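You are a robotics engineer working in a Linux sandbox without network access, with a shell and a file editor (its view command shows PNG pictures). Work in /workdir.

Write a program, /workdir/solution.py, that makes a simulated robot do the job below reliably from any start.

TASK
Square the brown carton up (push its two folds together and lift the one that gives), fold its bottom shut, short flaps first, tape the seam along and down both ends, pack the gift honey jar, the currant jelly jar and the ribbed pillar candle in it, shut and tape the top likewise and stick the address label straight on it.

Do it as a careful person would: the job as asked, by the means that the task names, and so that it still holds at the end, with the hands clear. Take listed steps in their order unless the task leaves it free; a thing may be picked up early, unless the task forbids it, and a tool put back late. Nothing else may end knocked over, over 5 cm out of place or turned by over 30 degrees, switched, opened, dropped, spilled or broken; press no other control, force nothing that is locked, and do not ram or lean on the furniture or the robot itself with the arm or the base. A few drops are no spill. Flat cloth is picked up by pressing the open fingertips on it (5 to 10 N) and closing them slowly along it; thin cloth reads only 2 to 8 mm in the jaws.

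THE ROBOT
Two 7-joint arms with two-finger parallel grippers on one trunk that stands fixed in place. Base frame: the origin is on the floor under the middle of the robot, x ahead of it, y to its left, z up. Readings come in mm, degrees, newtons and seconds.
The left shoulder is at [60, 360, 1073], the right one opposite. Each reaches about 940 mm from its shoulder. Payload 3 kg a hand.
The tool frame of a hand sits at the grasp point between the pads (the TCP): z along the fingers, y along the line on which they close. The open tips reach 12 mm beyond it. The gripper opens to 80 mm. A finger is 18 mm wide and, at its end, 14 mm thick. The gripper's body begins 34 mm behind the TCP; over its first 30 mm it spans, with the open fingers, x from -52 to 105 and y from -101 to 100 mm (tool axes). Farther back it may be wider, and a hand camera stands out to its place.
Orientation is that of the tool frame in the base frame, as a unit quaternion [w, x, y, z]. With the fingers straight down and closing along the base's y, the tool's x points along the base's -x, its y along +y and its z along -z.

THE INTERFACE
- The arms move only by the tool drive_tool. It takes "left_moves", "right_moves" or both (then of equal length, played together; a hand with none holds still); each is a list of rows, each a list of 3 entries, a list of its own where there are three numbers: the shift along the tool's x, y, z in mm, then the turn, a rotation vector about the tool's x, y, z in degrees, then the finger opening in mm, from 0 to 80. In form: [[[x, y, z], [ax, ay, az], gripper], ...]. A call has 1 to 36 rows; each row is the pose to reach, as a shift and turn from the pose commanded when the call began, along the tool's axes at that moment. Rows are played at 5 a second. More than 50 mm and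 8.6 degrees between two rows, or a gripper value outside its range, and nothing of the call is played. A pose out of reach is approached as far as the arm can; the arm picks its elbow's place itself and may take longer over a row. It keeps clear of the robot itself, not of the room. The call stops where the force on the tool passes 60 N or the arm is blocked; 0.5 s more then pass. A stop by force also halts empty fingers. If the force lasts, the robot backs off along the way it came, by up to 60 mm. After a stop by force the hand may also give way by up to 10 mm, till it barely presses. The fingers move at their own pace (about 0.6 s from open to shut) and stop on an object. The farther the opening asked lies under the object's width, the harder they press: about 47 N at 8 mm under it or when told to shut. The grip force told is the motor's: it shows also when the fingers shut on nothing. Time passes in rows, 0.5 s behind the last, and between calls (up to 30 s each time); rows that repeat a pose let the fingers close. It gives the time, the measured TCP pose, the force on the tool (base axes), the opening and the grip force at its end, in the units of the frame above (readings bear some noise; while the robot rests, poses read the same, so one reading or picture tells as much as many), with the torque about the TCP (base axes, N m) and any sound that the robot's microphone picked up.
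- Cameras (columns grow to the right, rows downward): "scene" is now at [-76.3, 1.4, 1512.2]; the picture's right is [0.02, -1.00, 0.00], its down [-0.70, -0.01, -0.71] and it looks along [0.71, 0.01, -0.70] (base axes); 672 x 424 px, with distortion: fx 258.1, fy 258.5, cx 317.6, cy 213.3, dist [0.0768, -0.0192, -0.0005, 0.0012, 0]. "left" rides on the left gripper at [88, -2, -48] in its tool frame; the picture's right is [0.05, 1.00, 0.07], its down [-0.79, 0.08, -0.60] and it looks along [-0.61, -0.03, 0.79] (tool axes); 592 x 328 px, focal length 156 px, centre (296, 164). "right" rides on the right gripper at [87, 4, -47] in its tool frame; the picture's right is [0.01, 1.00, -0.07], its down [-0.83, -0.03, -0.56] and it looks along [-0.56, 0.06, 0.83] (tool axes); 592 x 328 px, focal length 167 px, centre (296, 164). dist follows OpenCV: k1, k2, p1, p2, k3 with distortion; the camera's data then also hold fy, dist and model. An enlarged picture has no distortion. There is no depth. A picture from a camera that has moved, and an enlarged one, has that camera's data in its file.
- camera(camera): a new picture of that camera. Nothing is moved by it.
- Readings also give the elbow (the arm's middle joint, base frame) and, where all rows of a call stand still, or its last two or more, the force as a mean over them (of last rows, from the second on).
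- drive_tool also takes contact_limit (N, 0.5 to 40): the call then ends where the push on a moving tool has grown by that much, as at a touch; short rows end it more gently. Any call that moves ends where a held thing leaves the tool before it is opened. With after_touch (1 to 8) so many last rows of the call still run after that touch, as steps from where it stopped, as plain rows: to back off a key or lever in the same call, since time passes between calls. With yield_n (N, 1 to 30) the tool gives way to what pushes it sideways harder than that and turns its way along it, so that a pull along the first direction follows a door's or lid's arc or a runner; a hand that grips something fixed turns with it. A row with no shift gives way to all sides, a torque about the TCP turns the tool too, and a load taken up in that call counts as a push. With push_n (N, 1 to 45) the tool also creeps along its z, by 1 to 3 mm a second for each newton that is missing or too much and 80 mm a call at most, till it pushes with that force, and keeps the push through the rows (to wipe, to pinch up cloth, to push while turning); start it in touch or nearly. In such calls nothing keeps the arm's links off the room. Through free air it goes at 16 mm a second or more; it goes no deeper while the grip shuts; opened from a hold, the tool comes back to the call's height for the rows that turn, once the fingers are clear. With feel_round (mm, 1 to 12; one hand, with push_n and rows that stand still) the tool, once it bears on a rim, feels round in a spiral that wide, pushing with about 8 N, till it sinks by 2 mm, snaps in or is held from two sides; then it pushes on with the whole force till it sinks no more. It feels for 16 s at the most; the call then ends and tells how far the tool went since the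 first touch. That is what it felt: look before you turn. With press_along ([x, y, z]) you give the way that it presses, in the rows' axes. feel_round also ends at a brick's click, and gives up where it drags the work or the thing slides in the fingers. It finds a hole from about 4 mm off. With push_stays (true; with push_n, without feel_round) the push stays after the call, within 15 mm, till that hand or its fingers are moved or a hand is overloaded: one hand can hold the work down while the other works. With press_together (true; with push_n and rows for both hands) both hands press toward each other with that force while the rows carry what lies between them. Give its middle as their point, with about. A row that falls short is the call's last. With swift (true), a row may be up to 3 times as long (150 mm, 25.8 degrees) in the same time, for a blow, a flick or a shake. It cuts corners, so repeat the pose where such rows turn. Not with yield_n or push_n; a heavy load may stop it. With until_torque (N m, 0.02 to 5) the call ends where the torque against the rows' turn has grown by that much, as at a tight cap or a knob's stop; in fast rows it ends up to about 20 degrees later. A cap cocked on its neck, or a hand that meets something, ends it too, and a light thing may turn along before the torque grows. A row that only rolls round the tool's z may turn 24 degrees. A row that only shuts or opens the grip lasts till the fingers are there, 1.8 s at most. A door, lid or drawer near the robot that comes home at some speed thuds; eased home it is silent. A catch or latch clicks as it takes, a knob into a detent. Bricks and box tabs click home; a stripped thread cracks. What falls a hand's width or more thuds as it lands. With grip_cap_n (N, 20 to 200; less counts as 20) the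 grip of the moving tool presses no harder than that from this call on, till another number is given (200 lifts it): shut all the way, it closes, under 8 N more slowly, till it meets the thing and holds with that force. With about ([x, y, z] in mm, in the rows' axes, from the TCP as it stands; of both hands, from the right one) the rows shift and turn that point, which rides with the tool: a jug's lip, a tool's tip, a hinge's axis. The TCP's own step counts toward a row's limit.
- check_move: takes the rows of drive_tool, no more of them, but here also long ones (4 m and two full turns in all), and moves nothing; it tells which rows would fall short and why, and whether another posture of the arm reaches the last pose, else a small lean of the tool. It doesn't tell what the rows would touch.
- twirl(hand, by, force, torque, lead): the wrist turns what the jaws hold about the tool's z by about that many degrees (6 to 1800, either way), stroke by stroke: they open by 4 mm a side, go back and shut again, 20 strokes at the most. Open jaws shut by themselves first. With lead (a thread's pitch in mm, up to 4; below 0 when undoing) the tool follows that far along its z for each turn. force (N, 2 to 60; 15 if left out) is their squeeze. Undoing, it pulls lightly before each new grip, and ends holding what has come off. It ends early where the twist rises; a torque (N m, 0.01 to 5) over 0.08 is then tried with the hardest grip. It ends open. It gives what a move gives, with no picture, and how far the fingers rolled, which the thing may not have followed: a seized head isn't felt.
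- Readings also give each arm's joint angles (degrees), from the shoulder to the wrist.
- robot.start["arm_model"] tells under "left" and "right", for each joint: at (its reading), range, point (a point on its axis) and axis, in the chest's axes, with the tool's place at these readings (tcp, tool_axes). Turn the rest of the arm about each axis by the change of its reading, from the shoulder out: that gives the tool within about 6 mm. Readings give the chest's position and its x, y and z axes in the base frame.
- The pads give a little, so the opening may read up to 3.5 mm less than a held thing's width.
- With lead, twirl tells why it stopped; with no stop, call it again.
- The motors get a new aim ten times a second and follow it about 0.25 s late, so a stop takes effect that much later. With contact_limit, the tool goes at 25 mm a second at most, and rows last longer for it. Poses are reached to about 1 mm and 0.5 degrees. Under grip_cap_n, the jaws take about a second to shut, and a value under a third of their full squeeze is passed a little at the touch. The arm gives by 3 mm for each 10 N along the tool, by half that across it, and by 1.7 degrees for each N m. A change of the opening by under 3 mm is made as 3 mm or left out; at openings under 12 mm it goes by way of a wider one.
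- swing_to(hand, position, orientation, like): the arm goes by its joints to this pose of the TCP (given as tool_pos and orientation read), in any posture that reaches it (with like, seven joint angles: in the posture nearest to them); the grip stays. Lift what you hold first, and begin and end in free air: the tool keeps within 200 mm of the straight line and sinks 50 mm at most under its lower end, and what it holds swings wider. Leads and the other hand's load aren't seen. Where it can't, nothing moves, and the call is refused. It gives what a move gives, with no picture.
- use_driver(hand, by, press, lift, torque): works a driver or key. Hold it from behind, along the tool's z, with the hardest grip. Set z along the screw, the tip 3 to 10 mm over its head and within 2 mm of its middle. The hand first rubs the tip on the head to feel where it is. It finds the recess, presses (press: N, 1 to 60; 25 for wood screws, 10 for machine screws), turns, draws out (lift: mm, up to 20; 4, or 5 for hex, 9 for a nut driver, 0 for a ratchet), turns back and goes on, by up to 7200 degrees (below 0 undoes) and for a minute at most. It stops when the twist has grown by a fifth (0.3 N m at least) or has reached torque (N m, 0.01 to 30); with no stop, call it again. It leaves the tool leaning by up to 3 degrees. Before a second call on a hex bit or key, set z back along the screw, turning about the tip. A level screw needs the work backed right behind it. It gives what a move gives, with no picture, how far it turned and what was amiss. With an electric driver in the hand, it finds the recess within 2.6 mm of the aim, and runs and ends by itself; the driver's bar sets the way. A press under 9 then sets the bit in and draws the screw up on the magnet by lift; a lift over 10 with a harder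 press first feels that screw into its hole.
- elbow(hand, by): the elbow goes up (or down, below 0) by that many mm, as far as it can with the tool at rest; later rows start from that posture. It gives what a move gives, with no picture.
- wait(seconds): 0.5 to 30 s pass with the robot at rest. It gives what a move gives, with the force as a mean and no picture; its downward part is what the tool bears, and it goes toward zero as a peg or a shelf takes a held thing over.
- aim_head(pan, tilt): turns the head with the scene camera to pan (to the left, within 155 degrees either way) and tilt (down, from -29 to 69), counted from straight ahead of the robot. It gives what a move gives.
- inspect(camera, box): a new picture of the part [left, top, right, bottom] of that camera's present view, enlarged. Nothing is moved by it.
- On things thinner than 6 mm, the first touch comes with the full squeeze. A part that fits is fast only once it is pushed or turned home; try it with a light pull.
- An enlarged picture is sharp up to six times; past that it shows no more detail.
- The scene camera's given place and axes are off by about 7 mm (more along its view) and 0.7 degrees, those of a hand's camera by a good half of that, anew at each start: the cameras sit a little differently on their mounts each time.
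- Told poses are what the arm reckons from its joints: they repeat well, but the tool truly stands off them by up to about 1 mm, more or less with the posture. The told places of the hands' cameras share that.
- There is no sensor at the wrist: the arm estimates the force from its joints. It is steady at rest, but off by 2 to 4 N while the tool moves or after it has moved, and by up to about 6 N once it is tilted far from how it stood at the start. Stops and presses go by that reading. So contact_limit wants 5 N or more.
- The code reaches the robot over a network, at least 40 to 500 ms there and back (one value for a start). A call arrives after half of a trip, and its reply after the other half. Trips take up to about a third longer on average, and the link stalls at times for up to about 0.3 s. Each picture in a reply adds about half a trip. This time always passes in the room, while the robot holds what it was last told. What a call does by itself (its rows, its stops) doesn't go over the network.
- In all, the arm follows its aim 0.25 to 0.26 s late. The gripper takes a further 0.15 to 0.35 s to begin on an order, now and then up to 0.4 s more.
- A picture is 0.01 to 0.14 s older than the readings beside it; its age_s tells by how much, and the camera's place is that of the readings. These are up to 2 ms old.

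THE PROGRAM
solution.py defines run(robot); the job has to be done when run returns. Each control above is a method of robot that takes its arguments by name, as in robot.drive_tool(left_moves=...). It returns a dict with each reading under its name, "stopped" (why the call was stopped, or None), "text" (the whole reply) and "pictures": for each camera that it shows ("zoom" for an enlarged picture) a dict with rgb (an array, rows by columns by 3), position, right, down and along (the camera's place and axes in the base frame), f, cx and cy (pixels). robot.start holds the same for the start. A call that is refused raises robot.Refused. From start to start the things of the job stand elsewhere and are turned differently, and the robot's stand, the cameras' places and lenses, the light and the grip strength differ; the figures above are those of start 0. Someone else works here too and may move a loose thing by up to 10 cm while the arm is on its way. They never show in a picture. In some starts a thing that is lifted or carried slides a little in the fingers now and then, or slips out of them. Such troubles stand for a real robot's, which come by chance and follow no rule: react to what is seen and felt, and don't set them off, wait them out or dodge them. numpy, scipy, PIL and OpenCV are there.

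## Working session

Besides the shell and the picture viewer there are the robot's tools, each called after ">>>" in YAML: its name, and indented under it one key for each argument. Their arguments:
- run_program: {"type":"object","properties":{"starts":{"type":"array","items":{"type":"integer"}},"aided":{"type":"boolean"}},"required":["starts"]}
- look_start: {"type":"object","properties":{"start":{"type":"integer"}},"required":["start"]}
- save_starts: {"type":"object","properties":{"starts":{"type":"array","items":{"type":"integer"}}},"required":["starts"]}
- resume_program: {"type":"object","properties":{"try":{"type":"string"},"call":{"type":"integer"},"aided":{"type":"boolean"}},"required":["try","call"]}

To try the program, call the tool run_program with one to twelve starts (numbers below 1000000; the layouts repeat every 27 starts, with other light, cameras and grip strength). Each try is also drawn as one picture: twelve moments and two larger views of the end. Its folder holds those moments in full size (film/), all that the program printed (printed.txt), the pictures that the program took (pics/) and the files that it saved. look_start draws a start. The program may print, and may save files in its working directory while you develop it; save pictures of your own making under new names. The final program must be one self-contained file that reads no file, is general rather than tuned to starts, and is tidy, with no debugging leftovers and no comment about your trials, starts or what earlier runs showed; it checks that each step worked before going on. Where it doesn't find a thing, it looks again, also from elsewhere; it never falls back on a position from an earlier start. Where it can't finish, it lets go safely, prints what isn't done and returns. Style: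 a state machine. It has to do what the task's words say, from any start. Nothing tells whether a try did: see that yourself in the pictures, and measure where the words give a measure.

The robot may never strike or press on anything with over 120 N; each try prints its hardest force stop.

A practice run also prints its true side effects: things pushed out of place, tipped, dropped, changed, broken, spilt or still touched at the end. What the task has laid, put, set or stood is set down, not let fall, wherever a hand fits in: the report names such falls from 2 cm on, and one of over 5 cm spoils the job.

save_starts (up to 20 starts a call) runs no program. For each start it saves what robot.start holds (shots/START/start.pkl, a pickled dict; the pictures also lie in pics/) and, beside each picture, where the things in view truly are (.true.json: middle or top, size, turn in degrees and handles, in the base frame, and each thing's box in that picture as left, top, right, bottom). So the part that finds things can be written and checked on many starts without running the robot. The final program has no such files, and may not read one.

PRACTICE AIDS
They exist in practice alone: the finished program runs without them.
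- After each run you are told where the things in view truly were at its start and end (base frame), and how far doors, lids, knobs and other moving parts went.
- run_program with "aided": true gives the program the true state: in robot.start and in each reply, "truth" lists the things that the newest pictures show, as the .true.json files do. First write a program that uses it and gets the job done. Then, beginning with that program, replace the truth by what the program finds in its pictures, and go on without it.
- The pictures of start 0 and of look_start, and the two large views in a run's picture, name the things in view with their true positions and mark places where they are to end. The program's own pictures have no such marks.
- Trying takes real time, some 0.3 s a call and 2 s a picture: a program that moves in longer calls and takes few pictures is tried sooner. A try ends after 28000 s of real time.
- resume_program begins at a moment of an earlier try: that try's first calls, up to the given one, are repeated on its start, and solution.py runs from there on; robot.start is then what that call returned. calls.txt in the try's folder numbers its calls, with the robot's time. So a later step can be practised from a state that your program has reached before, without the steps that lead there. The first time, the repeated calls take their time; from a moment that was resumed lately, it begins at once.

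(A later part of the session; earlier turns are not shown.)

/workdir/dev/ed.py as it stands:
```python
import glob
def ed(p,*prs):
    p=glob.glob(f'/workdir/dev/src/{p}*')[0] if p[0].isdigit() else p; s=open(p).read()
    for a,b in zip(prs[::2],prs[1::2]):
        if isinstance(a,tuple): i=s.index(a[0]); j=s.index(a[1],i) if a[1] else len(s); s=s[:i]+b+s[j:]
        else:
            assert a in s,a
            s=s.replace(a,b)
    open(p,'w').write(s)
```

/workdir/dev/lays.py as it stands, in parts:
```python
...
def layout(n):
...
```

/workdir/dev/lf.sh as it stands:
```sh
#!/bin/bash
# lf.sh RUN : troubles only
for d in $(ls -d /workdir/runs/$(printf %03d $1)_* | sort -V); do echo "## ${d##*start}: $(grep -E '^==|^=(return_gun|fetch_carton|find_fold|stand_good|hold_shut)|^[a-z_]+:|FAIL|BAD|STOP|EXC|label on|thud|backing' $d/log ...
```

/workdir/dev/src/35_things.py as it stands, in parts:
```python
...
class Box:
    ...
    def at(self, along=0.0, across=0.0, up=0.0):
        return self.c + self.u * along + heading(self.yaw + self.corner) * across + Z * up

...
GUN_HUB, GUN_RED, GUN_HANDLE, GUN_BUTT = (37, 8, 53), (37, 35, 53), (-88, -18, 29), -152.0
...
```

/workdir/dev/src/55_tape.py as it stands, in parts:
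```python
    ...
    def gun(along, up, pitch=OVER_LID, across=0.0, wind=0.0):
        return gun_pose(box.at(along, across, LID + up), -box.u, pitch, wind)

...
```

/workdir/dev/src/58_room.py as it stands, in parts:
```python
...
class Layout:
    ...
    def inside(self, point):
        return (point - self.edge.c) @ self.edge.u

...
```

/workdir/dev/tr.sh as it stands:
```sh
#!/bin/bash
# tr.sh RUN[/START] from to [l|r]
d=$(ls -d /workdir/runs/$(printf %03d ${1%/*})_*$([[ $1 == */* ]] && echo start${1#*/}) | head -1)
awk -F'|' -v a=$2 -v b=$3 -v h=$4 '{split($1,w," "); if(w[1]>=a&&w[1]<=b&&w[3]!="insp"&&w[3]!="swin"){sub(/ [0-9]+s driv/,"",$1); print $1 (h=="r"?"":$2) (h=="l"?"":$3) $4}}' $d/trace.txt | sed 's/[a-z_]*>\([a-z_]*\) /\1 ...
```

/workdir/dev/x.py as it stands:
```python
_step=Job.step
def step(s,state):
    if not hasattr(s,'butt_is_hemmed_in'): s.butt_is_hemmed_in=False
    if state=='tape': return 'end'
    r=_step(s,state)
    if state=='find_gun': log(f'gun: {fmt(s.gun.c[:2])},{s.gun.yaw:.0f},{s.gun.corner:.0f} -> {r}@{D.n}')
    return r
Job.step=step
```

```bash
cd /workdir/dev && ./tr.sh 128/198 321 327 r; sed -n '/    def move/,/    def plan/p' src/30_bot.py
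```

```text
322 tip_gun>draw approach r* 758,-407,894 F1,-2,0 T0.2,0.2,-0.1 g0/37 
323 tip_gun>draw_by_roll>touch left r* 759,-407,852 F1,-2,1 T0.2,0.1,0.1 g0/37 TOUCH
324 tip_gun>draw left r* 773,-344,805 F0,-1,-1 T0.1,0.1,0.2 g0/37 
325 774s wait goes_well r 773,-344,804 F0,-1,-1 T0.1,0.1,0.2 g0/37 
326 back_off>goes_well>jaws r* 773,-344,804 F0,-1,-1 T0.1,0.1,0.2 g16.0/0 
327 back_off>rise r* 773,-345,935 F0,-3,-1 T0.1,0.1,0 g16.0/0 
    def move(self, step=40.0, angle=7.5, hold=0, **arguments):
        """Plays the paths given as left= and right= together. Tells whether a touch ended them."""
        paths = {hand: arguments.pop(hand) for hand in HANDS if hand in arguments}
        rows = {hand: [self.aim[hand]] for hand in paths}
        for i in range(max(len(path) for path in paths.values())):
            legs = {hand: (rows[hand][-1], path[min(i, len(path) - 1)]) for hand, path in paths.items()}
            count = max(a.steps_to(b, step, angle) for a, b in legs.values())
            for hand, (a, b) in legs.items():
                rows[hand] += [a.toward(b, k / count) for k in range(1, count + 1)]
        rows = {hand: poses[1:] + poses[-1:] * hold for hand, poses in rows.items()}
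        while any(rows.values()):
            count = min(36, *(len(poses) for poses in rows.values()))
            while any(self._turned_far(hand, poses[:count]) for hand, poses in rows.items()):
                count -= 1
            if self._play({hand: poses[:count] for hand, poses in rows.items()}, arguments):
                return True
            rows = {hand: poses[count:] for hand, poses in rows.items()}
        return False

    def _turned_far(self, hand, poses):
        return any(norm(turn_between(self.aim[hand].R, pose.R)) > 160 for pose in poses)

    def _play(self, rows, options):
        moves = {}
        for hand, poses in rows.items():
            start = self.aim[hand]
            moves[hand + "_moves"] = [[(start.R.T @ (pose.p - start.p)).tolist(),
                                       turn_between(start.R, pose.R).tolist(), float(pose.gap)]
                                      for pose in poses]
        stopped = self.call("drive_tool", **moves, **options)["stopped"]
        for hand, poses in rows.items():
            self.aim[hand] = poses[-1]
        short = [hand for hand in rows if self.pose(hand).steps_to(self.aim[hand], 25, 9) > 1]
        if stopped or short:
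            for hand in HANDS if stopped else rows:
                self.settle(hand)
        if short and not stopped:
            raise Trouble(f"the {short[0]} hand fell short")
        if stopped and "as much as was asked" not in stopped:
            raise Trouble(stopped)
        return bool(stopped)

    def go(self, hand, *path, **options):
        return self.move(**{hand: list(path)}, **options)

    def both(self, pairs, **options):
        """Plays pairs (left pose, right pose), in which None holds still."""
        paths = {}
        for hand, poses in zip(HANDS, zip(*pairs)):
            if any(poses):
                last = self.aim[hand]
                paths[hand] = [last := pose or last for pose in poses]
        return self.move(**paths, **options)

    def gently(self, pairs, limit=26):
        """Plays pairs slowly, and gives up where a hand meets more resistance than limit."""
        if self.both(pairs, step=10, hold=2, contact_limit=limit):
            raise Trouble("a hand met something in its way")

    def reach(self, pairs, limit=9, leeway=4):
        """Plays pairs slowly up to a touch, and gives up where that comes more than leeway short of their end."""
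        self.both(pairs, step=10, hold=2, contact_limit=limit)
        require(all(norm(goal.p - self.aim[hand].p) < leeway for hand, goal in zip(HANDS, pairs[-1]) if goal),
                "a hand met something in its way")

    def shift(self, hand, by, **options):
        return self.go(hand, self.aim[hand].by(by), **options)

    def jaws(self, hand, gap, **options):
        self.go(hand, self.aim[hand].jaws(gap), hold=4, **options)

    def touch(self, hand, by, limit=5):
        """Feels its way along a shift till it touches something. Tells whether it did."""
        return self.shift(hand, by, step=3, contact_limit=limit)

    def bear(self, hand, push):
        """Presses down on what the hand already touches, till it does so with this force."""
        for _ in range(7):
            missing = push - self.force(hand)[2]
            if abs(missing) < 4:
                return
            self.shift(hand, -Z * np.clip(0.35 * missing, -4, 6), step=3, hold=2)
        raise Trouble(f"the {hand} hand finds nothing firm to press on")

    def aloft(self, hand, pose):
        """A pose above this one, nearer to the shoulder and clear of the other hand, from where the arm can swing."""
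        shoulder = self.arms[hand].points[1]
        out = (pose.p - shoulder) * vec(1, 1, 0)
        p = pose.p - out * max(0.0, 1 - 580 / norm(out))
        y = max(p[1], 120) if hand == "left" else min(p[1], -230)
        return replace(pose, p=vec(p[0], y, max(p[2], self.floor + 270)))

    def plan(self, choices, staying=(), loads=None):
```

```bash
cd /workdir/dev && grep -n "push_n" src/*.py | cut -c1-150; cat > e1.py <<'E'
from ed import ed
ed('30','if short and not stopped:','if short and not stopped and "push_n" not in options:')
ed('60','''            return "draw_gun" if self.butt_is_hemmed_in else "return_gun"
''','''            far_back = self.layout.inside(gun.at(GUN_BUTT)) > 350
            return "draw_gun" if far_back or self.butt_is_hemmed_in else "return_gun"
''')
E
python e1.py; mv x.py bak/x_gunresume.py; python lint.py 20; python b.py
```

```text
src/60_job.py:217:        bot.go(hand, end.up(bot.aim[hand].p[2] - end.p[2]), step=6, angle=4, hold=3, push_n=9)
[]
ok
```

>>> run_program:
  starts: [222,223,224,225,226,227,228,229,230,231,232,233]
  aided: true

```text
start 222: the program ran to its end; ended at 1908 s after 774 calls; force stops 0; side effects: none; picture: runs/130_start222/film.png
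truly, at the start (base frame, mm): brown carton middle [717.0, -391.0, 748.0], turned -71.0 degrees; gift honey jar middle [776.0, 47.0, 782.0], turned 165.0 degrees; brown carton inside top [677.0, -405.0, 830.0], turned -71.0 degrees; currant jelly jar middle [683.0, 3.0, 782.0], turned 177.0 degrees; ribbed pillar candle middle [695.0, -139.0, 777.0], turned 160.0 degrees; address label middle [871.0, -102.0, 822.0], turned -94.0 degrees; brown carton left bottom flap middle [626.0, -390.0, 755.0], turned to 0.0 degrees (shut 90.0, open 0.0); brown carton front bottom flap middle [633.0, -420.0, 748.0], turned to 0.0 degrees (shut 90.0, open 0.0); parcel string ball middle [876.0, 200.0, 777.0], turned -80.0 degrees; brown carton back bottom flap middle [685.0, -571.0, 758.0], turned to 0.0 degrees (shut 90.0, open 0.0); brown carton left wall middle [707.0, -363.0, 755.0], turned to 2.0 degrees (shut 90.0, open 0.0)
truly, at the end (base frame, mm): brown carton middle [683.0, -161.0, 796.0], turned -30.0 degrees; gift honey jar middle [599.0, -216.0, 789.0], turned 82.0 degrees; brown carton inside top [642.0, -232.0, 754.0], turned -30.0 degrees; currant jelly jar middle [682.0, -263.0, 789.0], turned 175.0 degrees; ribbed pillar candle middle [665.0, -195.0, 780.0], turned 161.0 degrees; address label middle [665.0, -199.0, 847.0], turned -119.0 degrees
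truly, parts that move: brown carton left bottom flap turns from 90 (shut) to 0 (open) degrees: 0 at the start, -0.6 to 112.7 on the way, 89.7 at the end; brown carton front bottom flap turns from 90 (shut) to 0 (open) degrees: 0 at the start, -134.9 to 90.3 on the way, 90 at the end; brown carton back bottom flap turns from 90 (shut) to 0 (open) degrees: 0 at the start, -3.8 to 90.3 on the way, 90 at the end; brown carton left wall turns from 90 (shut) to 0 (open) degrees: 2 at the start, 2 to 135 on the way, 88.5 at the end; brown carton left top flap turns from 90 (shut) to 0 (open) degrees: 0 at the start, -41.4 to 101 on the way, 89.9 at the end; brown carton front top flap turns from 90 (shut) to 0 (open) degrees: 0 at the start, -99.8 to 90.3 on the way, 90.2 at the end; brown carton back wall turns from 90 (shut) to 0 (open) degrees: 178 at the start, 45 to 178 on the way, 91.5 at the end; brown carton back top flap turns from 90 (shut) to 0 (open) degrees: 0 at the start, -131.8 to 90.3 on the way, 90.1 at the end

start 223: the program ran to its end; ended at 1248 s after 590 calls; force stops 0; side effects: none; picture: runs/130_start223/film.png
truly, at the start (base frame, mm): brown carton middle [686.0, -234.0, 750.0], turned -86.0 degrees; gift honey jar middle [621.0, -4.0, 783.0], turned 41.0 degrees; brown carton inside top [644.0, -236.0, 832.0], turned -86.0 degrees; currant jelly jar middle [726.0, -41.0, 783.0], turned -114.0 degrees; ribbed pillar candle middle [714.0, 130.0, 778.0], turned -4.0 degrees; address label middle [861.0, 44.0, 823.0], turned -103.0 degrees; brown carton front bottom flap middle [598.0, -239.0, 750.0], turned to 0.0 degrees (shut 90.0, open 0.0); brown carton left bottom flap middle [600.0, -209.0, 757.0], turned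 to 0.0 degrees (shut 90.0, open 0.0); brown carton back bottom flap middle [608.0, -399.0, 759.0], turned to 0.0 degrees (shut 90.0, open 0.0); parcel string ball middle [784.0, 296.0, 778.0], turned -75.0 degrees; brown carton left wall middle [684.0, -204.0, 757.0], turned to 2.0 degrees (shut 90.0, open 0.0); brown carton back wall middle [696.0, -393.0, 759.0], turned to 178.0 degrees (shut 90.0, open 0.0)
truly, at the end (base frame, mm): brown carton middle [713.0, -80.0, 798.0], turned -30.0 degrees; gift honey jar middle [712.0, -181.0, 790.0], turned 41.0 degrees; brown carton inside top [672.0, -150.0, 756.0], turned -30.0 degrees; currant jelly jar middle [631.0, -135.0, 790.0], turned -115.0 degrees; ribbed pillar candle middle [697.0, -115.0, 782.0], turned -4.0 degrees; address label middle [687.0, -115.0, 848.0], turned -120.0 degrees
truly, parts that move: brown carton front bottom flap turns from 90 (shut) to 0 (open) degrees: 0 at the start, -135.2 to 90.3 on the way, 90 at the end; brown carton left bottom flap turns from 90 (shut) to 0 (open) degrees: 0 at the start, -0.4 to 117.5 on the way, 89.7 at the end; brown carton back bottom flap turns from 90 (shut) to 0 (open) degrees: 0 at the start, -5.2 to 90.3 on the way, 90 at the end; brown carton left wall turns from 90 (shut) to 0 (open) degrees: 2 at the start, 2 to 135 on the way, 88.3 at the end; brown carton back wall turns from 90 (shut) to 0 (open) degrees: 178 at the start, 45 to 178 on the way, 91.7 at the end; brown carton left top flap turns from 90 (shut) to 0 (open) degrees: 0 at the start, -39.7 to 101 on the way, 89.9 at the end; brown carton front top flap turns from 90 (shut) to 0 (open) degrees: 0 at the start, -98.4 to 90.3 on the way, 90.2 at the end; brown carton right bottom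 flap turns from 90 (shut) to 0 (open) degrees: -0 at the start, -0 to 112.8 on the way, 89.7 at the end

start 224: the program ran to its end; ended at 1463 s after 696 calls; force stops 0; side effects: none; picture: runs/130_start224/film.png
truly, at the start (base frame, mm): gift honey jar middle [812.0, 178.0, 784.0], turned 29.0 degrees; brown carton inside top [691.0, -146.0, 832.0], turned -109.0 degrees; currant jelly jar middle [626.0, 36.0, 784.0], turned -145.0 degrees; ribbed pillar candle middle [718.0, 15.0, 779.0], turned 138.0 degrees; address label middle [864.0, 39.0, 824.0], turned -96.0 degrees; brown carton back bottom flap middle [594.0, -281.0, 760.0], turned to 0.0 degrees (shut 90.0, open 0.0); brown carton right bottom flap middle [587.0, -311.0, 753.0], turned to -0.0 degrees (shut 90.0, open 0.0); brown carton back wall middle [678.0, -310.0, 760.0], turned to 178.0 degrees (shut 90.0, open 0.0); brown carton front bottom flap middle [646.0, -130.0, 750.0], turned to 0.0 degrees (shut 90.0, open 0.0); brown carton left bottom flap middle [660.0, -103.0, 757.0], turned to 0.0 degrees (shut 90.0, open 0.0); brown carton back top flap middle [761.0, -340.0, 760.0], turned to 0.0 degrees (shut 90.0, open 0.0); brown carton left wall middle [740.0, -131.0, 757.0], turned to 2.0 degrees (shut 90.0, open 0.0); label feeder middle [889.0, 37.0, 786.0], turned -96.0 degrees
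truly, at the end (base frame, mm): brown carton middle [723.0, -79.0, 799.0], turned -30.0 degrees; gift honey jar middle [638.0, -133.0, 791.0], turned -63.0 degrees; brown carton inside top [682.0, -149.0, 756.0], turned -30.0 degrees; currant jelly jar middle [721.0, -182.0, 791.0], turned 32.0 degrees; ribbed pillar candle middle [704.0, -115.0, 782.0], turned 137.0 degrees; address label middle [698.0, -114.0, 849.0], turned -120.0 degrees
truly, parts that move: brown carton back bottom flap turns from 90 (shut) to 0 (open) degrees: 0 at the start, -3.7 to 90.3 on the way, 90 at the end; brown carton right bottom flap turns from 90 (shut) to 0 (open) degrees: -0 at the start, -0 to 114.2 on the way, 89.7 at the end; brown carton back wall turns from 90 (shut) to 0 (open) degrees: 178 at the start, 45 to 178 on the way, 91.8 at the end; brown carton front bottom flap turns from 90 (shut) to 0 (open) degrees: 0 at the start, -134.4 to 90.3 on the way, 90 at the end; brown carton left bottom flap turns from 90 (shut) to 0 (open) degrees: 0 at the start, -0.1 to 118 on the way, 89.7 at the end; brown carton back top flap turns from 90 (shut) to 0 (open) degrees: 0 at the start, -132.3 to 90.3 on the way, 90.1 at the end; brown carton left wall turns from 90 (shut) to 0 (open) degrees: 2 at the start, 2 to 135 on the way, 88.2 at the end; brown carton left top flap turns from 90 (shut) to 0 (open) degrees: 0 at the start, -43.7 to 101 on the way, 89.9 at the end

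start 225: the program ran to its end; ended at 1306 s after 582 calls; force stops 0; side effects: none; picture: runs/130_start225/film.png
truly, at the start (base frame, mm): gift honey jar middle [807.0, 313.0, 765.0], turned -30.0 degrees; brown carton inside top [646.0, -42.0, 814.0], turned -86.0 degrees; currant jelly jar middle [709.0, 159.0, 765.0], turned -72.0 degrees; ribbed pillar candle middle [638.0, 315.0, 760.0], turned -141.0 degrees; address label middle [903.0, 125.0, 805.0], turned -94.0 degrees; brown carton back bottom flap middle [611.0, -205.0, 741.0], turned to 0.0 degrees (shut 90.0, open 0.0); brown carton front bottom flap middle [599.0, -45.0, 732.0], turned to 0.0 degrees (shut 90.0, open 0.0); brown carton left bottom flap middle [601.0, -15.0, 739.0], turned to 0.0 degrees (shut 90.0, open 0.0); brown carton back wall middle [699.0, -198.0, 741.0], turned to 178.0 degrees (shut 90.0, open 0.0); brown carton left wall middle [686.0, -9.0, 739.0], turned to 2.0 degrees (shut 90.0, open 0.0); brown carton back top flap middle [788.0, -192.0, 741.0], turned to 0.0 degrees (shut 90.0, open 0.0); brown carton left top flap middle [770.0, -3.0, 739.0], turned to 0.0 degrees (shut 90.0, open 0.0)
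truly, at the end (base frame, mm): brown carton middle [733.0, -77.0, 780.0], turned -27.0 degrees; gift honey jar middle [733.0, -176.0, 772.0], turned 144.0 degrees; brown carton inside top [696.0, -150.0, 738.0], turned -27.0 degrees; currant jelly jar middle [655.0, -137.0, 772.0], turned -71.0 degrees; ribbed pillar candle middle [716.0, -114.0, 764.0], turned -139.0 degrees; address label middle [707.0, -114.0, 830.0], turned -117.0 degrees
truly, parts that move: brown carton back bottom flap turns from 90 (shut) to 0 (open) degrees: 0 at the start, -3.7 to 90.3 on the way, 90 at the end; brown carton front bottom flap turns from 90 (shut) to 0 (open) degrees: 0 at the start, -133.6 to 90.3 on the way, 90 at the end; brown carton left bottom flap turns from 90 (shut) to 0 (open) degrees: 0 at the start, -0.2 to 116.3 on the way, 89.7 at the end; brown carton back wall turns from 90 (shut) to 0 (open) degrees: 178 at the start, 45 to 178 on the way, 91.8 at the end; brown carton left wall turns from 90 (shut) to 0 (open) degrees: 2 at the start, 2 to 135 on the way, 88.2 at the end; brown carton back top flap turns from 90 (shut) to 0 (open) degrees: 0 at the start, -133 to 90.3 on the way, 90.1 at the end; brown carton left top flap turns from 90 (shut) to 0 (open) degrees: 0 at the start, -42.6 to 101 on the way, 89.9 at the end; brown carton right bottom flap turns from 90 (shut) to 0 (open) degrees: -0 at the start, -0 to 113.2 on the way, 89.7 at the end

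start 226: the program ran to its end; ended at 1227 s after 577 calls; force stops 0; side effects: none; picture: runs/130_start226/film.png
truly, at the start (base frame, mm): brown carton middle [751.0, -98.0, 741.0], turned -85.0 degrees; gift honey jar middle [816.0, 256.0, 775.0], turned 81.0 degrees; brown carton inside top [709.0, -101.0, 823.0], turned -85.0 degrees; currant jelly jar middle [730.0, 106.0, 775.0], turned -149.0 degrees; ribbed pillar candle middle [603.0, 277.0, 770.0], turned 88.0 degrees; address label middle [827.0, 146.0, 815.0], turned -86.0 degrees; parcel string ball middle [783.0, 366.0, 770.0], turned -69.0 degrees; brown carton back bottom flap middle [676.0, -265.0, 751.0], turned to 0.0 degrees (shut 90.0, open 0.0); brown carton back wall middle [764.0, -257.0, 751.0], turned to 178.0 degrees (shut 90.0, open 0.0); label feeder middle [853.0, 148.0, 777.0], turned -86.0 degrees; brown carton front bottom flap middle [662.0, -105.0, 741.0], turned to 0.0 degrees (shut 90.0, open 0.0); brown carton left bottom flap middle [663.0, -75.0, 748.0], turned to 0.0 degrees (shut 90.0, open 0.0); brown carton back top flap middle [853.0, -250.0, 751.0], turned to 0.0 degrees (shut 90.0, open 0.0); brown carton left wall middle [748.0, -68.0, 748.0], turned to 2.0 degrees (shut 90.0, open 0.0); brown carton front top flap middle [839.0, -90.0, 741.0], turned to 0.0 degrees (shut 90.0, open 0.0); brown carton left top flap middle [833.0, -61.0, 748.0], turned to 0.0 degrees (shut 90.0, open 0.0)
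truly, at the end (base frame, mm): brown carton middle [733.0, -79.0, 790.0], turned -29.0 degrees; gift honey jar middle [734.0, -180.0, 782.0], turned -100.0 degrees; brown carton inside top [693.0, -150.0, 748.0], turned -29.0 degrees; currant jelly jar middle [650.0, -138.0, 782.0], turned -150.0 degrees; ribbed pillar candle middle [716.0, -114.0, 773.0], turned 88.0 degrees; address label middle [707.0, -114.0, 840.0], turned -118.0 degrees
truly, parts that move: brown carton back bottom flap turns from 90 (shut) to 0 (open) degrees: 0 at the start, -4.9 to 90.3 on the way, 90 at the end; brown carton back wall turns from 90 (shut) to 0 (open) degrees: 178 at the start, 45 to 178 on the way, 91.8 at the end; brown carton front bottom flap turns from 90 (shut) to 0 (open) degrees: 0 at the start, -135.5 to 90.3 on the way, 90 at the end; brown carton left bottom flap turns from 90 (shut) to 0 (open) degrees: 0 at the start, -1 to 114 on the way, 89.7 at the end; brown carton back top flap turns from 90 (shut) to 0 (open) degrees: 0 at the start, -132.9 to 90.3 on the way, 90.1 at the end; brown carton left wall turns from 90 (shut) to 0 (open) degrees: 2 at the start, 2 to 135 on the way, 88.2 at the end; brown carton front top flap turns from 90 (shut) to 0 (open) degrees: 0 at the start, -98 to 90.3 on the way, 90.2 at the end; brown carton left top flap turns from 90 (shut) to 0 (open) degrees: 0 at the start, -41.1 to 101 on the way, 89.9 at the end

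start 227: the program ran to its end; ended at 1256 s after 586 calls; force stops 0; side effects: none; picture: runs/130_start227/film.png
truly, at the start (base frame, mm): brown carton middle [670.0, -159.0, 732.0], turned -75.0 degrees; gift honey jar middle [650.0, 47.0, 765.0], turned 156.0 degrees; brown carton inside top [629.0, -169.0, 814.0], turned -75.0 degrees; currant jelly jar middle [648.0, 228.0, 765.0], turned 170.0 degrees; ribbed pillar candle middle [624.0, 122.0, 760.0], turned 68.0 degrees; address label middle [855.0, 105.0, 806.0], turned -114.0 degrees; brown carton back bottom flap middle [625.0, -336.0, 742.0], turned to 0.0 degrees (shut 90.0, open 0.0); brown carton front bottom flap middle [584.0, -181.0, 732.0], turned to 0.0 degrees (shut 90.0, open 0.0); brown carton left bottom flap middle [580.0, -151.0, 739.0], turned to 0.0 degrees (shut 90.0, open 0.0); brown carton back wall middle [710.0, -313.0, 742.0], turned to 178.0 degrees (shut 90.0, open 0.0); brown carton left wall middle [662.0, -130.0, 739.0], turned to 2.0 degrees (shut 90.0, open 0.0); parcel string ball middle [716.0, 402.0, 760.0], turned -100.0 degrees; brown carton back top flap middle [796.0, -291.0, 742.0], turned to 0.0 degrees (shut 90.0, open 0.0); brown carton front top flap middle [756.0, -136.0, 732.0], turned to 0.0 degrees (shut 90.0, open 0.0); brown carton left top flap middle [745.0, -108.0, 739.0], turned to 0.0 degrees (shut 90.0, open 0.0); label feeder middle [879.0, 94.0, 768.0], turned -114.0 degrees
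truly, at the end (base frame, mm): brown carton middle [713.0, -81.0, 780.0], turned -30.0 degrees; gift honey jar middle [715.0, -182.0, 772.0], turned -25.0 degrees; brown carton inside top [672.0, -152.0, 738.0], turned -30.0 degrees; currant jelly jar middle [630.0, -138.0, 772.0], turned 169.0 degrees; ribbed pillar candle middle [696.0, -119.0, 764.0], turned 68.0 degrees; address label middle [684.0, -115.0, 830.0], turned -120.0 degrees
truly, parts that move: brown carton back bottom flap turns from 90 (shut) to 0 (open) degrees: 0 at the start, -4.5 to 90.3 on the way, 90 at the end; brown carton front bottom flap turns from 90 (shut) to 0 (open) degrees: 0 at the start, -133.4 to 90.3 on the way, 90 at the end; brown carton left bottom flap turns from 90 (shut) to 0 (open) degrees: 0 at the start, -0.6 to 115.1 on the way, 89.7 at the end; brown carton back wall turns from 90 (shut) to 0 (open) degrees: 178 at the start, 45 to 178 on the way, 91.7 at the end; brown carton left wall turns from 90 (shut) to 0 (open) degrees: 2 at the start, 2 to 135 on the way, 88.3 at the end; brown carton back top flap turns from 90 (shut) to 0 (open) degrees: 0 at the start, -131.6 to 90.3 on the way, 90.1 at the end; brown carton front top flap turns from 90 (shut) to 0 (open) degrees: 0 at the start, -100.2 to 90.3 on the way, 90.2 at the end; brown carton left top flap turns from 90 (shut) to 0 (open) degrees: 0 at the start, -40.2 to 101 on the way, 89.9 at the end

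start 228: the program ran to its end; ended at 1477 s after 585 calls; force stops 0; side effects: none; picture: runs/130_start228/film.png
truly, at the start (base frame, mm): brown carton middle [629.0, -263.0, 749.0], turned -63.0 degrees; gift honey jar middle [785.0, 79.0, 782.0], turned -113.0 degrees; brown carton inside top [591.0, -282.0, 831.0], turned -63.0 degrees; currant jelly jar middle [586.0, -29.0, 782.0], turned 139.0 degrees; ribbed pillar candle middle [683.0, 97.0, 777.0], turned 156.0 degrees; address label middle [793.0, -45.0, 822.0], turned -93.0 degrees; brown carton left bottom flap middle [539.0, -274.0, 756.0], turned to 0.0 degrees (shut 90.0, open 0.0); brown carton front bottom flap middle [549.0, -302.0, 749.0], turned to 0.0 degrees (shut 90.0, open 0.0); brown carton left wall middle [615.0, -236.0, 756.0], turned to 2.0 degrees (shut 90.0, open 0.0); brown carton back bottom flap middle [621.0, -446.0, 759.0], turned to 0.0 degrees (shut 90.0, open 0.0); brown carton left top flap middle [691.0, -198.0, 756.0], turned to 0.0 degrees (shut 90.0, open 0.0); brown carton back wall middle [700.0, -406.0, 759.0], turned to 178.0 degrees (shut 90.0, open 0.0); parcel string ball middle [728.0, 262.0, 777.0], turned -65.0 degrees; brown carton front top flap middle [708.0, -223.0, 749.0], turned to 0.0 degrees (shut 90.0, open 0.0); brown carton back top flap middle [780.0, -366.0, 759.0], turned to 0.0 degrees (shut 90.0, open 0.0)
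truly, at the end (base frame, mm): brown carton middle [688.0, -143.0, 797.0], turned -30.0 degrees; gift honey jar middle [605.0, -200.0, 789.0], turned 155.0 degrees; brown carton inside top [647.0, -214.0, 755.0], turned -30.0 degrees; currant jelly jar middle [687.0, -245.0, 789.0], turned 136.0 degrees; ribbed pillar candle middle [670.0, -179.0, 781.0], turned 154.0 degrees; address label middle [664.0, -180.0, 847.0], turned -120.0 degrees
truly, parts that move: brown carton left bottom flap turns from 90 (shut) to 0 (open) degrees: 0 at the start, -0.8 to 111.1 on the way, 89.7 at the end; brown carton front bottom flap turns from 90 (shut) to 0 (open) degrees: 0 at the start, -135.6 to 90.3 on the way, 90 at the end; brown carton left wall turns from 90 (shut) to 0 (open) degrees: 2 at the start, 2 to 135 on the way, 88.3 at the end; brown carton back bottom flap turns from 90 (shut) to 0 (open) degrees: 0 at the start, -4.6 to 90.3 on the way, 90 at the end; brown carton left top flap turns from 90 (shut) to 0 (open) degrees: 0 at the start, -40.6 to 101 on the way, 89.9 at the end; brown carton back wall turns from 90 (shut) to 0 (open) degrees: 178 at the start, 45 to 178 on the way, 91.7 at the end; brown carton front top flap turns from 90 (shut) to 0 (open) degrees: 0 at the start, -98.1 to 90.3 on the way, 90.2 at the end; brown carton back top flap turns from 90 (shut) to 0 (open) degrees: 0 at the start, -135.4 to 90.3 on the way, 90.1 at the end

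start 229: the program ran to its end; ended at 1395 s after 633 calls; force stops 0; side effects: none; picture: runs/130_start229/film.png
truly, at the start (base frame, mm): brown carton middle [724.0, -316.0, 740.0], turned -97.0 degrees; gift honey jar middle [698.0, 105.0, 773.0], turned 61.0 degrees; brown carton inside top [683.0, -311.0, 821.0], turned -97.0 degrees; currant jelly jar middle [591.0, 45.0, 773.0], turned -144.0 degrees; ribbed pillar candle middle [569.0, -91.0, 768.0], turned -152.0 degrees; address label middle [782.0, -66.0, 813.0], turned -80.0 degrees; brown carton front bottom flap middle [636.0, -305.0, 740.0], turned to 0.0 degrees (shut 90.0, open 0.0); brown carton left bottom flap middle [644.0, -276.0, 746.0], turned to 0.0 degrees (shut 90.0, open 0.0); brown carton back bottom flap middle [616.0, -464.0, 749.0], turned to 0.0 degrees (shut 90.0, open 0.0); brown carton left wall middle [728.0, -286.0, 746.0], turned to 2.0 degrees (shut 90.0, open 0.0); brown carton back wall middle [704.0, -475.0, 749.0], turned to 178.0 degrees (shut 90.0, open 0.0); label feeder middle [808.0, -62.0, 775.0], turned -80.0 degrees; parcel string ball middle [845.0, 239.0, 768.0], turned -94.0 degrees; brown carton left top flap middle [812.0, -297.0, 746.0], turned to 0.0 degrees (shut 90.0, open 0.0); brown carton front top flap middle [812.0, -327.0, 740.0], turned to 0.0 degrees (shut 90.0, open 0.0)
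truly, at the end (base frame, mm): brown carton middle [661.0, -201.0, 788.0], turned -30.0 degrees; gift honey jar middle [582.0, -255.0, 780.0], turned 59.0 degrees; brown carton inside top [619.0, -272.0, 746.0], turned -30.0 degrees; currant jelly jar middle [658.0, -304.0, 780.0], turned -146.0 degrees; ribbed pillar candle middle [645.0, -236.0, 771.0], turned -153.0 degrees; address label middle [639.0, -240.0, 838.0], turned -120.0 degrees
truly, parts that move: brown carton front bottom flap turns from 90 (shut) to 0 (open) degrees: 0 at the start, -134.3 to 90.3 on the way, 90 at the end; brown carton left bottom flap turns from 90 (shut) to 0 (open) degrees: 0 at the start, -0.1 to 116.9 on the way, 89.7 at the end; brown carton back bottom flap turns from 90 (shut) to 0 (open) degrees: 0 at the start, -5.2 to 90.3 on the way, 90 at the end; brown carton left wall turns from 90 (shut) to 0 (open) degrees: 2 at the start, 2 to 135 on the way, 88.1 at the end; brown carton back wall turns from 90 (shut) to 0 (open) degrees: 178 at the start, 45 to 178 on the way, 91.9 at the end; brown carton left top flap turns from 90 (shut) to 0 (open) degrees: 0 at the start, -39.7 to 101 on the way, 89.9 at the end; brown carton front top flap turns from 90 (shut) to 0 (open) degrees: 0 at the start, -99 to 90.3 on the way, 90.2 at the end; brown carton right bottom flap turns from 90 (shut) to 0 (open) degrees: -0 at the start, -0 to 115.1 on the way, 89.7 at the end

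start 230: the program ran to its end; ended at 1395 s after 625 calls; force stops 0; side effects: none; picture: runs/130_start230/film.png
truly, at the start (base frame, mm): brown carton middle [738.0, -308.0, 733.0], turned -87.0 degrees; gift honey jar middle [664.0, -61.0, 766.0], turned 17.0 degrees; brown carton inside top [696.0, -310.0, 815.0], turned -87.0 degrees; currant jelly jar middle [886.0, 61.0, 766.0], turned -82.0 degrees; ribbed pillar candle middle [720.0, 119.0, 761.0], turned 103.0 degrees; address label middle [851.0, -83.0, 807.0], turned -108.0 degrees; brown carton front bottom flap middle [650.0, -313.0, 733.0], turned to 0.0 degrees (shut 90.0, open 0.0); brown carton left bottom flap middle [652.0, -282.0, 740.0], turned to 0.0 degrees (shut 90.0, open 0.0); brown carton back bottom flap middle [659.0, -472.0, 743.0], turned to 0.0 degrees (shut 90.0, open 0.0); brown carton left wall middle [736.0, -277.0, 740.0], turned to 2.0 degrees (shut 90.0, open 0.0); brown carton back wall middle [748.0, -467.0, 743.0], turned to 178.0 degrees (shut 90.0, open 0.0); brown carton left top flap middle [821.0, -273.0, 740.0], turned to 0.0 degrees (shut 90.0, open 0.0); brown carton front top flap middle [827.0, -302.0, 733.0], turned to 0.0 degrees (shut 90.0, open 0.0); brown carton back top flap middle [836.0, -462.0, 743.0], turned to 0.0 degrees (shut 90.0, open 0.0); parcel string ball middle [821.0, 262.0, 761.0], turned -94.0 degrees
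truly, at the end (base frame, mm): brown carton middle [709.0, -118.0, 781.0], turned -30.0 degrees; gift honey jar middle [708.0, -219.0, 773.0], turned -165.0 degrees; brown carton inside top [668.0, -188.0, 739.0], turned -30.0 degrees; currant jelly jar middle [627.0, -174.0, 773.0], turned -176.0 degrees; ribbed pillar candle middle [692.0, -154.0, 765.0], turned 99.0 degrees; address label middle [688.0, -157.0, 831.0], turned -120.0 degrees
truly, parts that move: brown carton front bottom flap turns from 90 (shut) to 0 (open) degrees: 0 at the start, -134 to 90.3 on the way, 90 at the end; brown carton left bottom flap turns from 90 (shut) to 0 (open) degrees: 0 at the start, 0 to 90 on the way, 89.7 at the end; brown carton back bottom flap turns from 90 (shut) to 0 (open) degrees: 0 at the start, -5.7 to 90.3 on the way, 90 at the end; brown carton left wall turns from 90 (shut) to 0 (open) degrees: 2 at the start, 2 to 135 on the way, 88.1 at the end; brown carton back wall turns from 90 (shut) to 0 (open) degrees: 178 at the start, 45 to 178 on the way, 91.9 at the end; brown carton left top flap turns from 90 (shut) to 0 (open) degrees: 0 at the start, -40.8 to 101 on the way, 89.9 at the end; brown carton front top flap turns from 90 (shut) to 0 (open) degrees: 0 at the start, -101.5 to 90.3 on the way, 90.2 at the end; brown carton back top flap turns from 90 (shut) to 0 (open) degrees: 0 at the start, -132.8 to 90.3 on the way, 90.1 at the end

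start 231: the program ran to its end; ended at 1234 s after 579 calls; force stops 0; side effects: none; picture: runs/130_start231/film.png
truly, at the start (base frame, mm): brown carton middle [647.0, -114.0, 738.0], turned -91.0 degrees; gift honey jar middle [637.0, 263.0, 771.0], turned 73.0 degrees; brown carton inside top [605.0, -113.0, 820.0], turned -91.0 degrees; currant jelly jar middle [774.0, 178.0, 771.0], turned 115.0 degrees; ribbed pillar candle middle [675.0, 74.0, 766.0], turned 143.0 degrees; address label middle [853.0, 103.0, 811.0], turned -93.0 degrees; brown carton back wall middle [644.0, -274.0, 748.0], turned to 178.0 degrees (shut 90.0, open 0.0); brown carton back bottom flap middle [556.0, -272.0, 748.0], turned to 0.0 degrees (shut 90.0, open 0.0); brown carton back top flap middle [733.0, -276.0, 748.0], turned to 0.0 degrees (shut 90.0, open 0.0); brown carton left wall middle [648.0, -84.0, 745.0], turned to 2.0 degrees (shut 90.0, open 0.0); brown carton front bottom flap middle [558.0, -113.0, 738.0], turned to 0.0 degrees (shut 90.0, open 0.0); brown carton left bottom flap middle [563.0, -82.0, 745.0], turned to 0.0 degrees (shut 90.0, open 0.0); brown carton front top flap middle [736.0, -116.0, 738.0], turned to 0.0 degrees (shut 90.0, open 0.0); brown carton left top flap middle [733.0, -86.0, 745.0], turned to 0.0 degrees (shut 90.0, open 0.0); parcel string ball middle [806.0, 387.0, 766.0], turned -64.0 degrees
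truly, at the end (base frame, mm): brown carton middle [711.0, -81.0, 786.0], turned -30.0 degrees; gift honey jar middle [705.0, -180.0, 778.0], turned -108.0 degrees; brown carton inside top [670.0, -151.0, 744.0], turned -30.0 degrees; currant jelly jar middle [630.0, -136.0, 778.0], turned 113.0 degrees; ribbed pillar candle middle [695.0, -117.0, 770.0], turned 141.0 degrees; address label middle [688.0, -117.0, 836.0], turned -120.0 degrees
truly, parts that move: brown carton back wall turns from 90 (shut) to 0 (open) degrees: 178 at the start, 45 to 178 on the way, 91.9 at the end; brown carton back bottom flap turns from 90 (shut) to 0 (open) degrees: 0 at the start, -5.5 to 90.3 on the way, 90 at the end; brown carton back top flap turns from 90 (shut) to 0 (open) degrees: 0 at the start, -130.6 to 90.3 on the way, 90.1 at the end; brown carton left wall turns from 90 (shut) to 0 (open) degrees: 2 at the start, 2 to 135 on the way, 88.1 at the end; brown carton front bottom flap turns from 90 (shut) to 0 (open) degrees: 0 at the start, -132.9 to 90.3 on the way, 90 at the end; brown carton left bottom flap turns from 90 (shut) to 0 (open) degrees: 0 at the start, -0.7 to 114.1 on the way, 89.7 at the end; brown carton front top flap turns from 90 (shut) to 0 (open) degrees: 0 at the start, -97.7 to 90.3 on the way, 90.2 at the end; brown carton left top flap turns from 90 (shut) to 0 (open) degrees: 0 at the start, -39.4 to 101 on the way, 89.9 at the end

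start 232: the program ran to its end; ended at 1377 s after 654 calls; force stops 0; side effects: none; picture: runs/130_start232/film.png
truly, at the start (base frame, mm): gift honey jar middle [879.0, 52.0, 783.0], turned -95.0 degrees; brown carton inside top [694.0, -212.0, 832.0], turned -116.0 degrees; currant jelly jar middle [790.0, 117.0, 783.0], turned 24.0 degrees; ribbed pillar candle middle [643.0, 31.0, 778.0], turned 88.0 degrees; address label middle [853.0, -47.0, 823.0], turned -97.0 degrees; brown carton back bottom flap middle [582.0, -335.0, 759.0], turned to 0.0 degrees (shut 90.0, open 0.0); brown carton right bottom flap middle [572.0, -364.0, 753.0], turned to -0.0 degrees (shut 90.0, open 0.0); brown carton back wall middle [661.0, -374.0, 759.0], turned to 178.0 degrees (shut 90.0, open 0.0); parcel string ball middle [777.0, 263.0, 778.0], turned -141.0 degrees; brown carton front bottom flap middle [652.0, -192.0, 750.0], turned to 0.0 degrees (shut 90.0, open 0.0); brown carton left bottom flap middle [669.0, -166.0, 757.0], turned to 0.0 degrees (shut 90.0, open 0.0); brown carton left wall middle [745.0, -204.0, 757.0], turned to 2.0 degrees (shut 90.0, open 0.0); brown carton back top flap middle [741.0, -414.0, 759.0], turned to 0.0 degrees (shut 90.0, open 0.0); brown carton front top flap middle [812.0, -270.0, 750.0], turned to 0.0 degrees (shut 90.0, open 0.0); label feeder middle [878.0, -49.0, 786.0], turned -97.0 degrees; brown carton left top flap middle [822.0, -241.0, 757.0], turned to 0.0 degrees (shut 90.0, open 0.0)
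truly, at the end (base frame, mm): brown carton middle [696.0, -111.0, 798.0], turned -30.0 degrees; gift honey jar middle [610.0, -172.0, 790.0], turned 173.0 degrees; brown carton inside top [655.0, -182.0, 756.0], turned -30.0 degrees; currant jelly jar middle [694.0, -213.0, 790.0], turned -157.0 degrees; ribbed pillar candle middle [680.0, -147.0, 782.0], turned 87.0 degrees; address label middle [672.0, -147.0, 848.0], turned -119.0 degrees
truly, parts that move: brown carton back bottom flap turns from 90 (shut) to 0 (open) degrees: 0 at the start, -5.2 to 90.3 on the way, 90 at the end; brown carton right bottom flap turns from 90 (shut) to 0 (open) degrees: -0 at the start, -0 to 113.2 on the way, 89.7 at the end; brown carton back wall turns from 90 (shut) to 0 (open) degrees: 178 at the start, 45 to 178 on the way, 92 at the end; brown carton front bottom flap turns from 90 (shut) to 0 (open) degrees: 0 at the start, -135.5 to 90.3 on the way, 90 at the end; brown carton left bottom flap turns from 90 (shut) to 0 (open) degrees: 0 at the start, -0.9 to 113.5 on the way, 89.7 at the end; brown carton left wall turns from 90 (shut) to 0 (open) degrees: 2 at the start, 2 to 135 on the way, 88 at the end; brown carton back top flap turns from 90 (shut) to 0 (open) degrees: 0 at the start, -134.3 to 90.3 on the way, 90.1 at the end; brown carton front top flap turns from 90 (shut) to 0 (open) degrees: 0 at the start, -98.5 to 90.3 on the way, 90.2 at the end

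start 233: the program ran to its end; ended at 1535 s after 651 calls; force stops 0; side effects: none; picture: runs/130_start233/film.png
truly, at the start (base frame, mm): brown carton middle [726.0, -113.0, 740.0], turned -81.0 degrees; gift honey jar middle [710.0, 127.0, 773.0], turned -62.0 degrees; brown carton inside top [684.0, -120.0, 821.0], turned -81.0 degrees; currant jelly jar middle [751.0, 347.0, 773.0], turned -91.0 degrees; ribbed pillar candle middle [637.0, 105.0, 768.0], turned -123.0 degrees; address label middle [871.0, 158.0, 813.0], turned -89.0 degrees; brown carton front bottom flap middle [638.0, -127.0, 740.0], turned to 0.0 degrees (shut 90.0, open 0.0); brown carton left bottom flap middle [638.0, -96.0, 746.0], turned to 0.0 degrees (shut 90.0, open 0.0); brown carton back bottom flap middle [662.0, -285.0, 749.0], turned to 0.0 degrees (shut 90.0, open 0.0); brown carton left wall middle [722.0, -83.0, 746.0], turned to 2.0 degrees (shut 90.0, open 0.0); brown carton back wall middle [750.0, -271.0, 749.0], turned to 178.0 degrees (shut 90.0, open 0.0); brown carton left top flap middle [805.0, -71.0, 746.0], turned to 0.0 degrees (shut 90.0, open 0.0); brown carton front top flap middle [814.0, -100.0, 740.0], turned to 0.0 degrees (shut 90.0, open 0.0); brown carton back top flap middle [838.0, -258.0, 749.0], turned to 0.0 degrees (shut 90.0, open 0.0)
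truly, at the end (base frame, mm): brown carton middle [733.0, -78.0, 788.0], turned -29.0 degrees; gift honey jar middle [738.0, -180.0, 780.0], turned 117.0 degrees; brown carton inside top [693.0, -150.0, 746.0], turned -29.0 degrees; currant jelly jar middle [650.0, -137.0, 780.0], turned -92.0 degrees; ribbed pillar candle middle [717.0, -115.0, 771.0], turned -124.0 degrees; address label middle [708.0, -113.0, 838.0], turned -118.0 degrees
truly, parts that move: brown carton front bottom flap turns from 90 (shut) to 0 (open) degrees: 0 at the start, -132.3 to 90.3 on the way, 90 at the end; brown carton left bottom flap turns from 90 (shut) to 0 (open) degrees: 0 at the start, -0.3 to 115.9 on the way, 89.7 at the end; brown carton back bottom flap turns from 90 (shut) to 0 (open) degrees: 0 at the start, -6.7 to 90.3 on the way, 90 at the end; brown carton left wall turns from 90 (shut) to 0 (open) degrees: 2 at the start, 2 to 134.9 on the way, 88.6 at the end; brown carton back wall turns from 90 (shut) to 0 (open) degrees: 178 at the start, 45.1 to 178 on the way, 91.4 at the end; brown carton left top flap turns from 90 (shut) to 0 (open) degrees: 0 at the start, -40.6 to 101 on the way, 89.9 at the end; brown carton front top flap turns from 90 (shut) to 0 (open) degrees: 0 at the start, -99.5 to 90.3 on the way, 90.2 at the end; brown carton back top flap turns from 90 (shut) to 0 (open) degrees: 0 at the start, -129.3 to 90.3 on the way, 90.1 at the end
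```

```bash
cd /workdir/dev; ./lf.sh 130; tail -qn1 ../runs/130_*/printed.txt
```

```text
## 222:  [300] tape:21 r 700,-772,843 F0,-1,-0 g0 heard: thud STOP row 5 (right hand): the held thing left the tool; the commanded pose i tape: stopped in row 5 (right hand): the held thing left the tool; the commande ['bot.both(lay, step=20, hold=2)'] @300 gun ? FAIL =return_gun@314 return_gun: the gun's handle is not in the jaws ['require(abs(bot.gap("right") - 26) < 9, "the '] @319 gun ? FAIL gun ? FAIL =return_gun@346 return_gun: the gun's handle is not in the jaws ['require(abs(bot.gap("right") - 26) < 9, "the '] @351 =return_gun@370 [540] carry:15 l 773,47,828 F-0,2,2 g40 STOP row 3 (left hand): the held thing left the tool; the commanded pose is now pack: stopped in row 3 (left hand): the held thing left the tool; the commanded ['self.move_aside(waiting[-1])'] @540 label on lid 5,1,0 turn 0.6 == end @772 t=1904 
## 223:  label on lid 1,-0,0 turn -0.1 == end @588 t=1246 
## 224:  good pil [722.0, 168.0, 779.0]0 FAIL good pil [722.0, 168.0, 779.0]0 FAIL label on lid 2,3,0 turn 0.3 == end @693 t=1461 
## 225:  label on lid -3,-0,0 turn 0.2 == end @580 t=1303 
## 226:  label on lid -1,-0,0 turn 0.1 == end @575 t=1225 
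## 227:  label on lid -3,-0,0 turn -0.1 == end @584 t=1254 
## 228:  label on lid 0,-0,0 turn -0.5 == end @583 t=1472 
## 229:  label on lid 4,-1,0 turn 0.3 == end @631 t=1392 
## 230: fold_short: a hand met something in its way ['bot.gently(script["crease second"])'] @169 label on lid 4,-2,0 turn -0.2 == end @623 t=1393 
## 231:  label on lid 3,0,0 turn 0.3 == end @577 t=1232 
## 232:  label on lid -1,0,0 turn 0.2 == end @652 t=1375 
## 233:  label on lid 1,1,0 turn 0.4 == end @649 t=1531 
```

```bash
cd /workdir/dev && cp -r src bak/src_130 && cat src/*.py > ../solution.py && python -c "import py_compile;py_compile.compile('../solution.py',doraise=True)" && wc ../solution.py && sed -n 1,30p ../solution.py && grep -n "truth\|open(\|pickle" ../solution.py | head
```

```text
  2702  15490 132617 ../solution.py
"""Sets a flat carton up, tapes its bottom, packs three goods, tapes its top and labels it.

The job is a state machine (class Job). Lengths are in mm, angles in degrees, forces in N,
places in the robot's base frame.
"""
import math
from collections import Counter
from contextlib import suppress
from dataclasses import dataclass, replace
from functools import cached_property, partial
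from itertools import islice, product

import cv2
import numpy as np
from scipy import ndimage
from scipy.optimize import least_squares
from scipy.spatial.transform import Rotation

HANDS = ("left", "right")
X, Y, Z = np.eye(3)


class Trouble(Exception):
    """A step did not go as it should."""


def require(condition, complaint):
    if not condition:
        raise Trouble(complaint)
```

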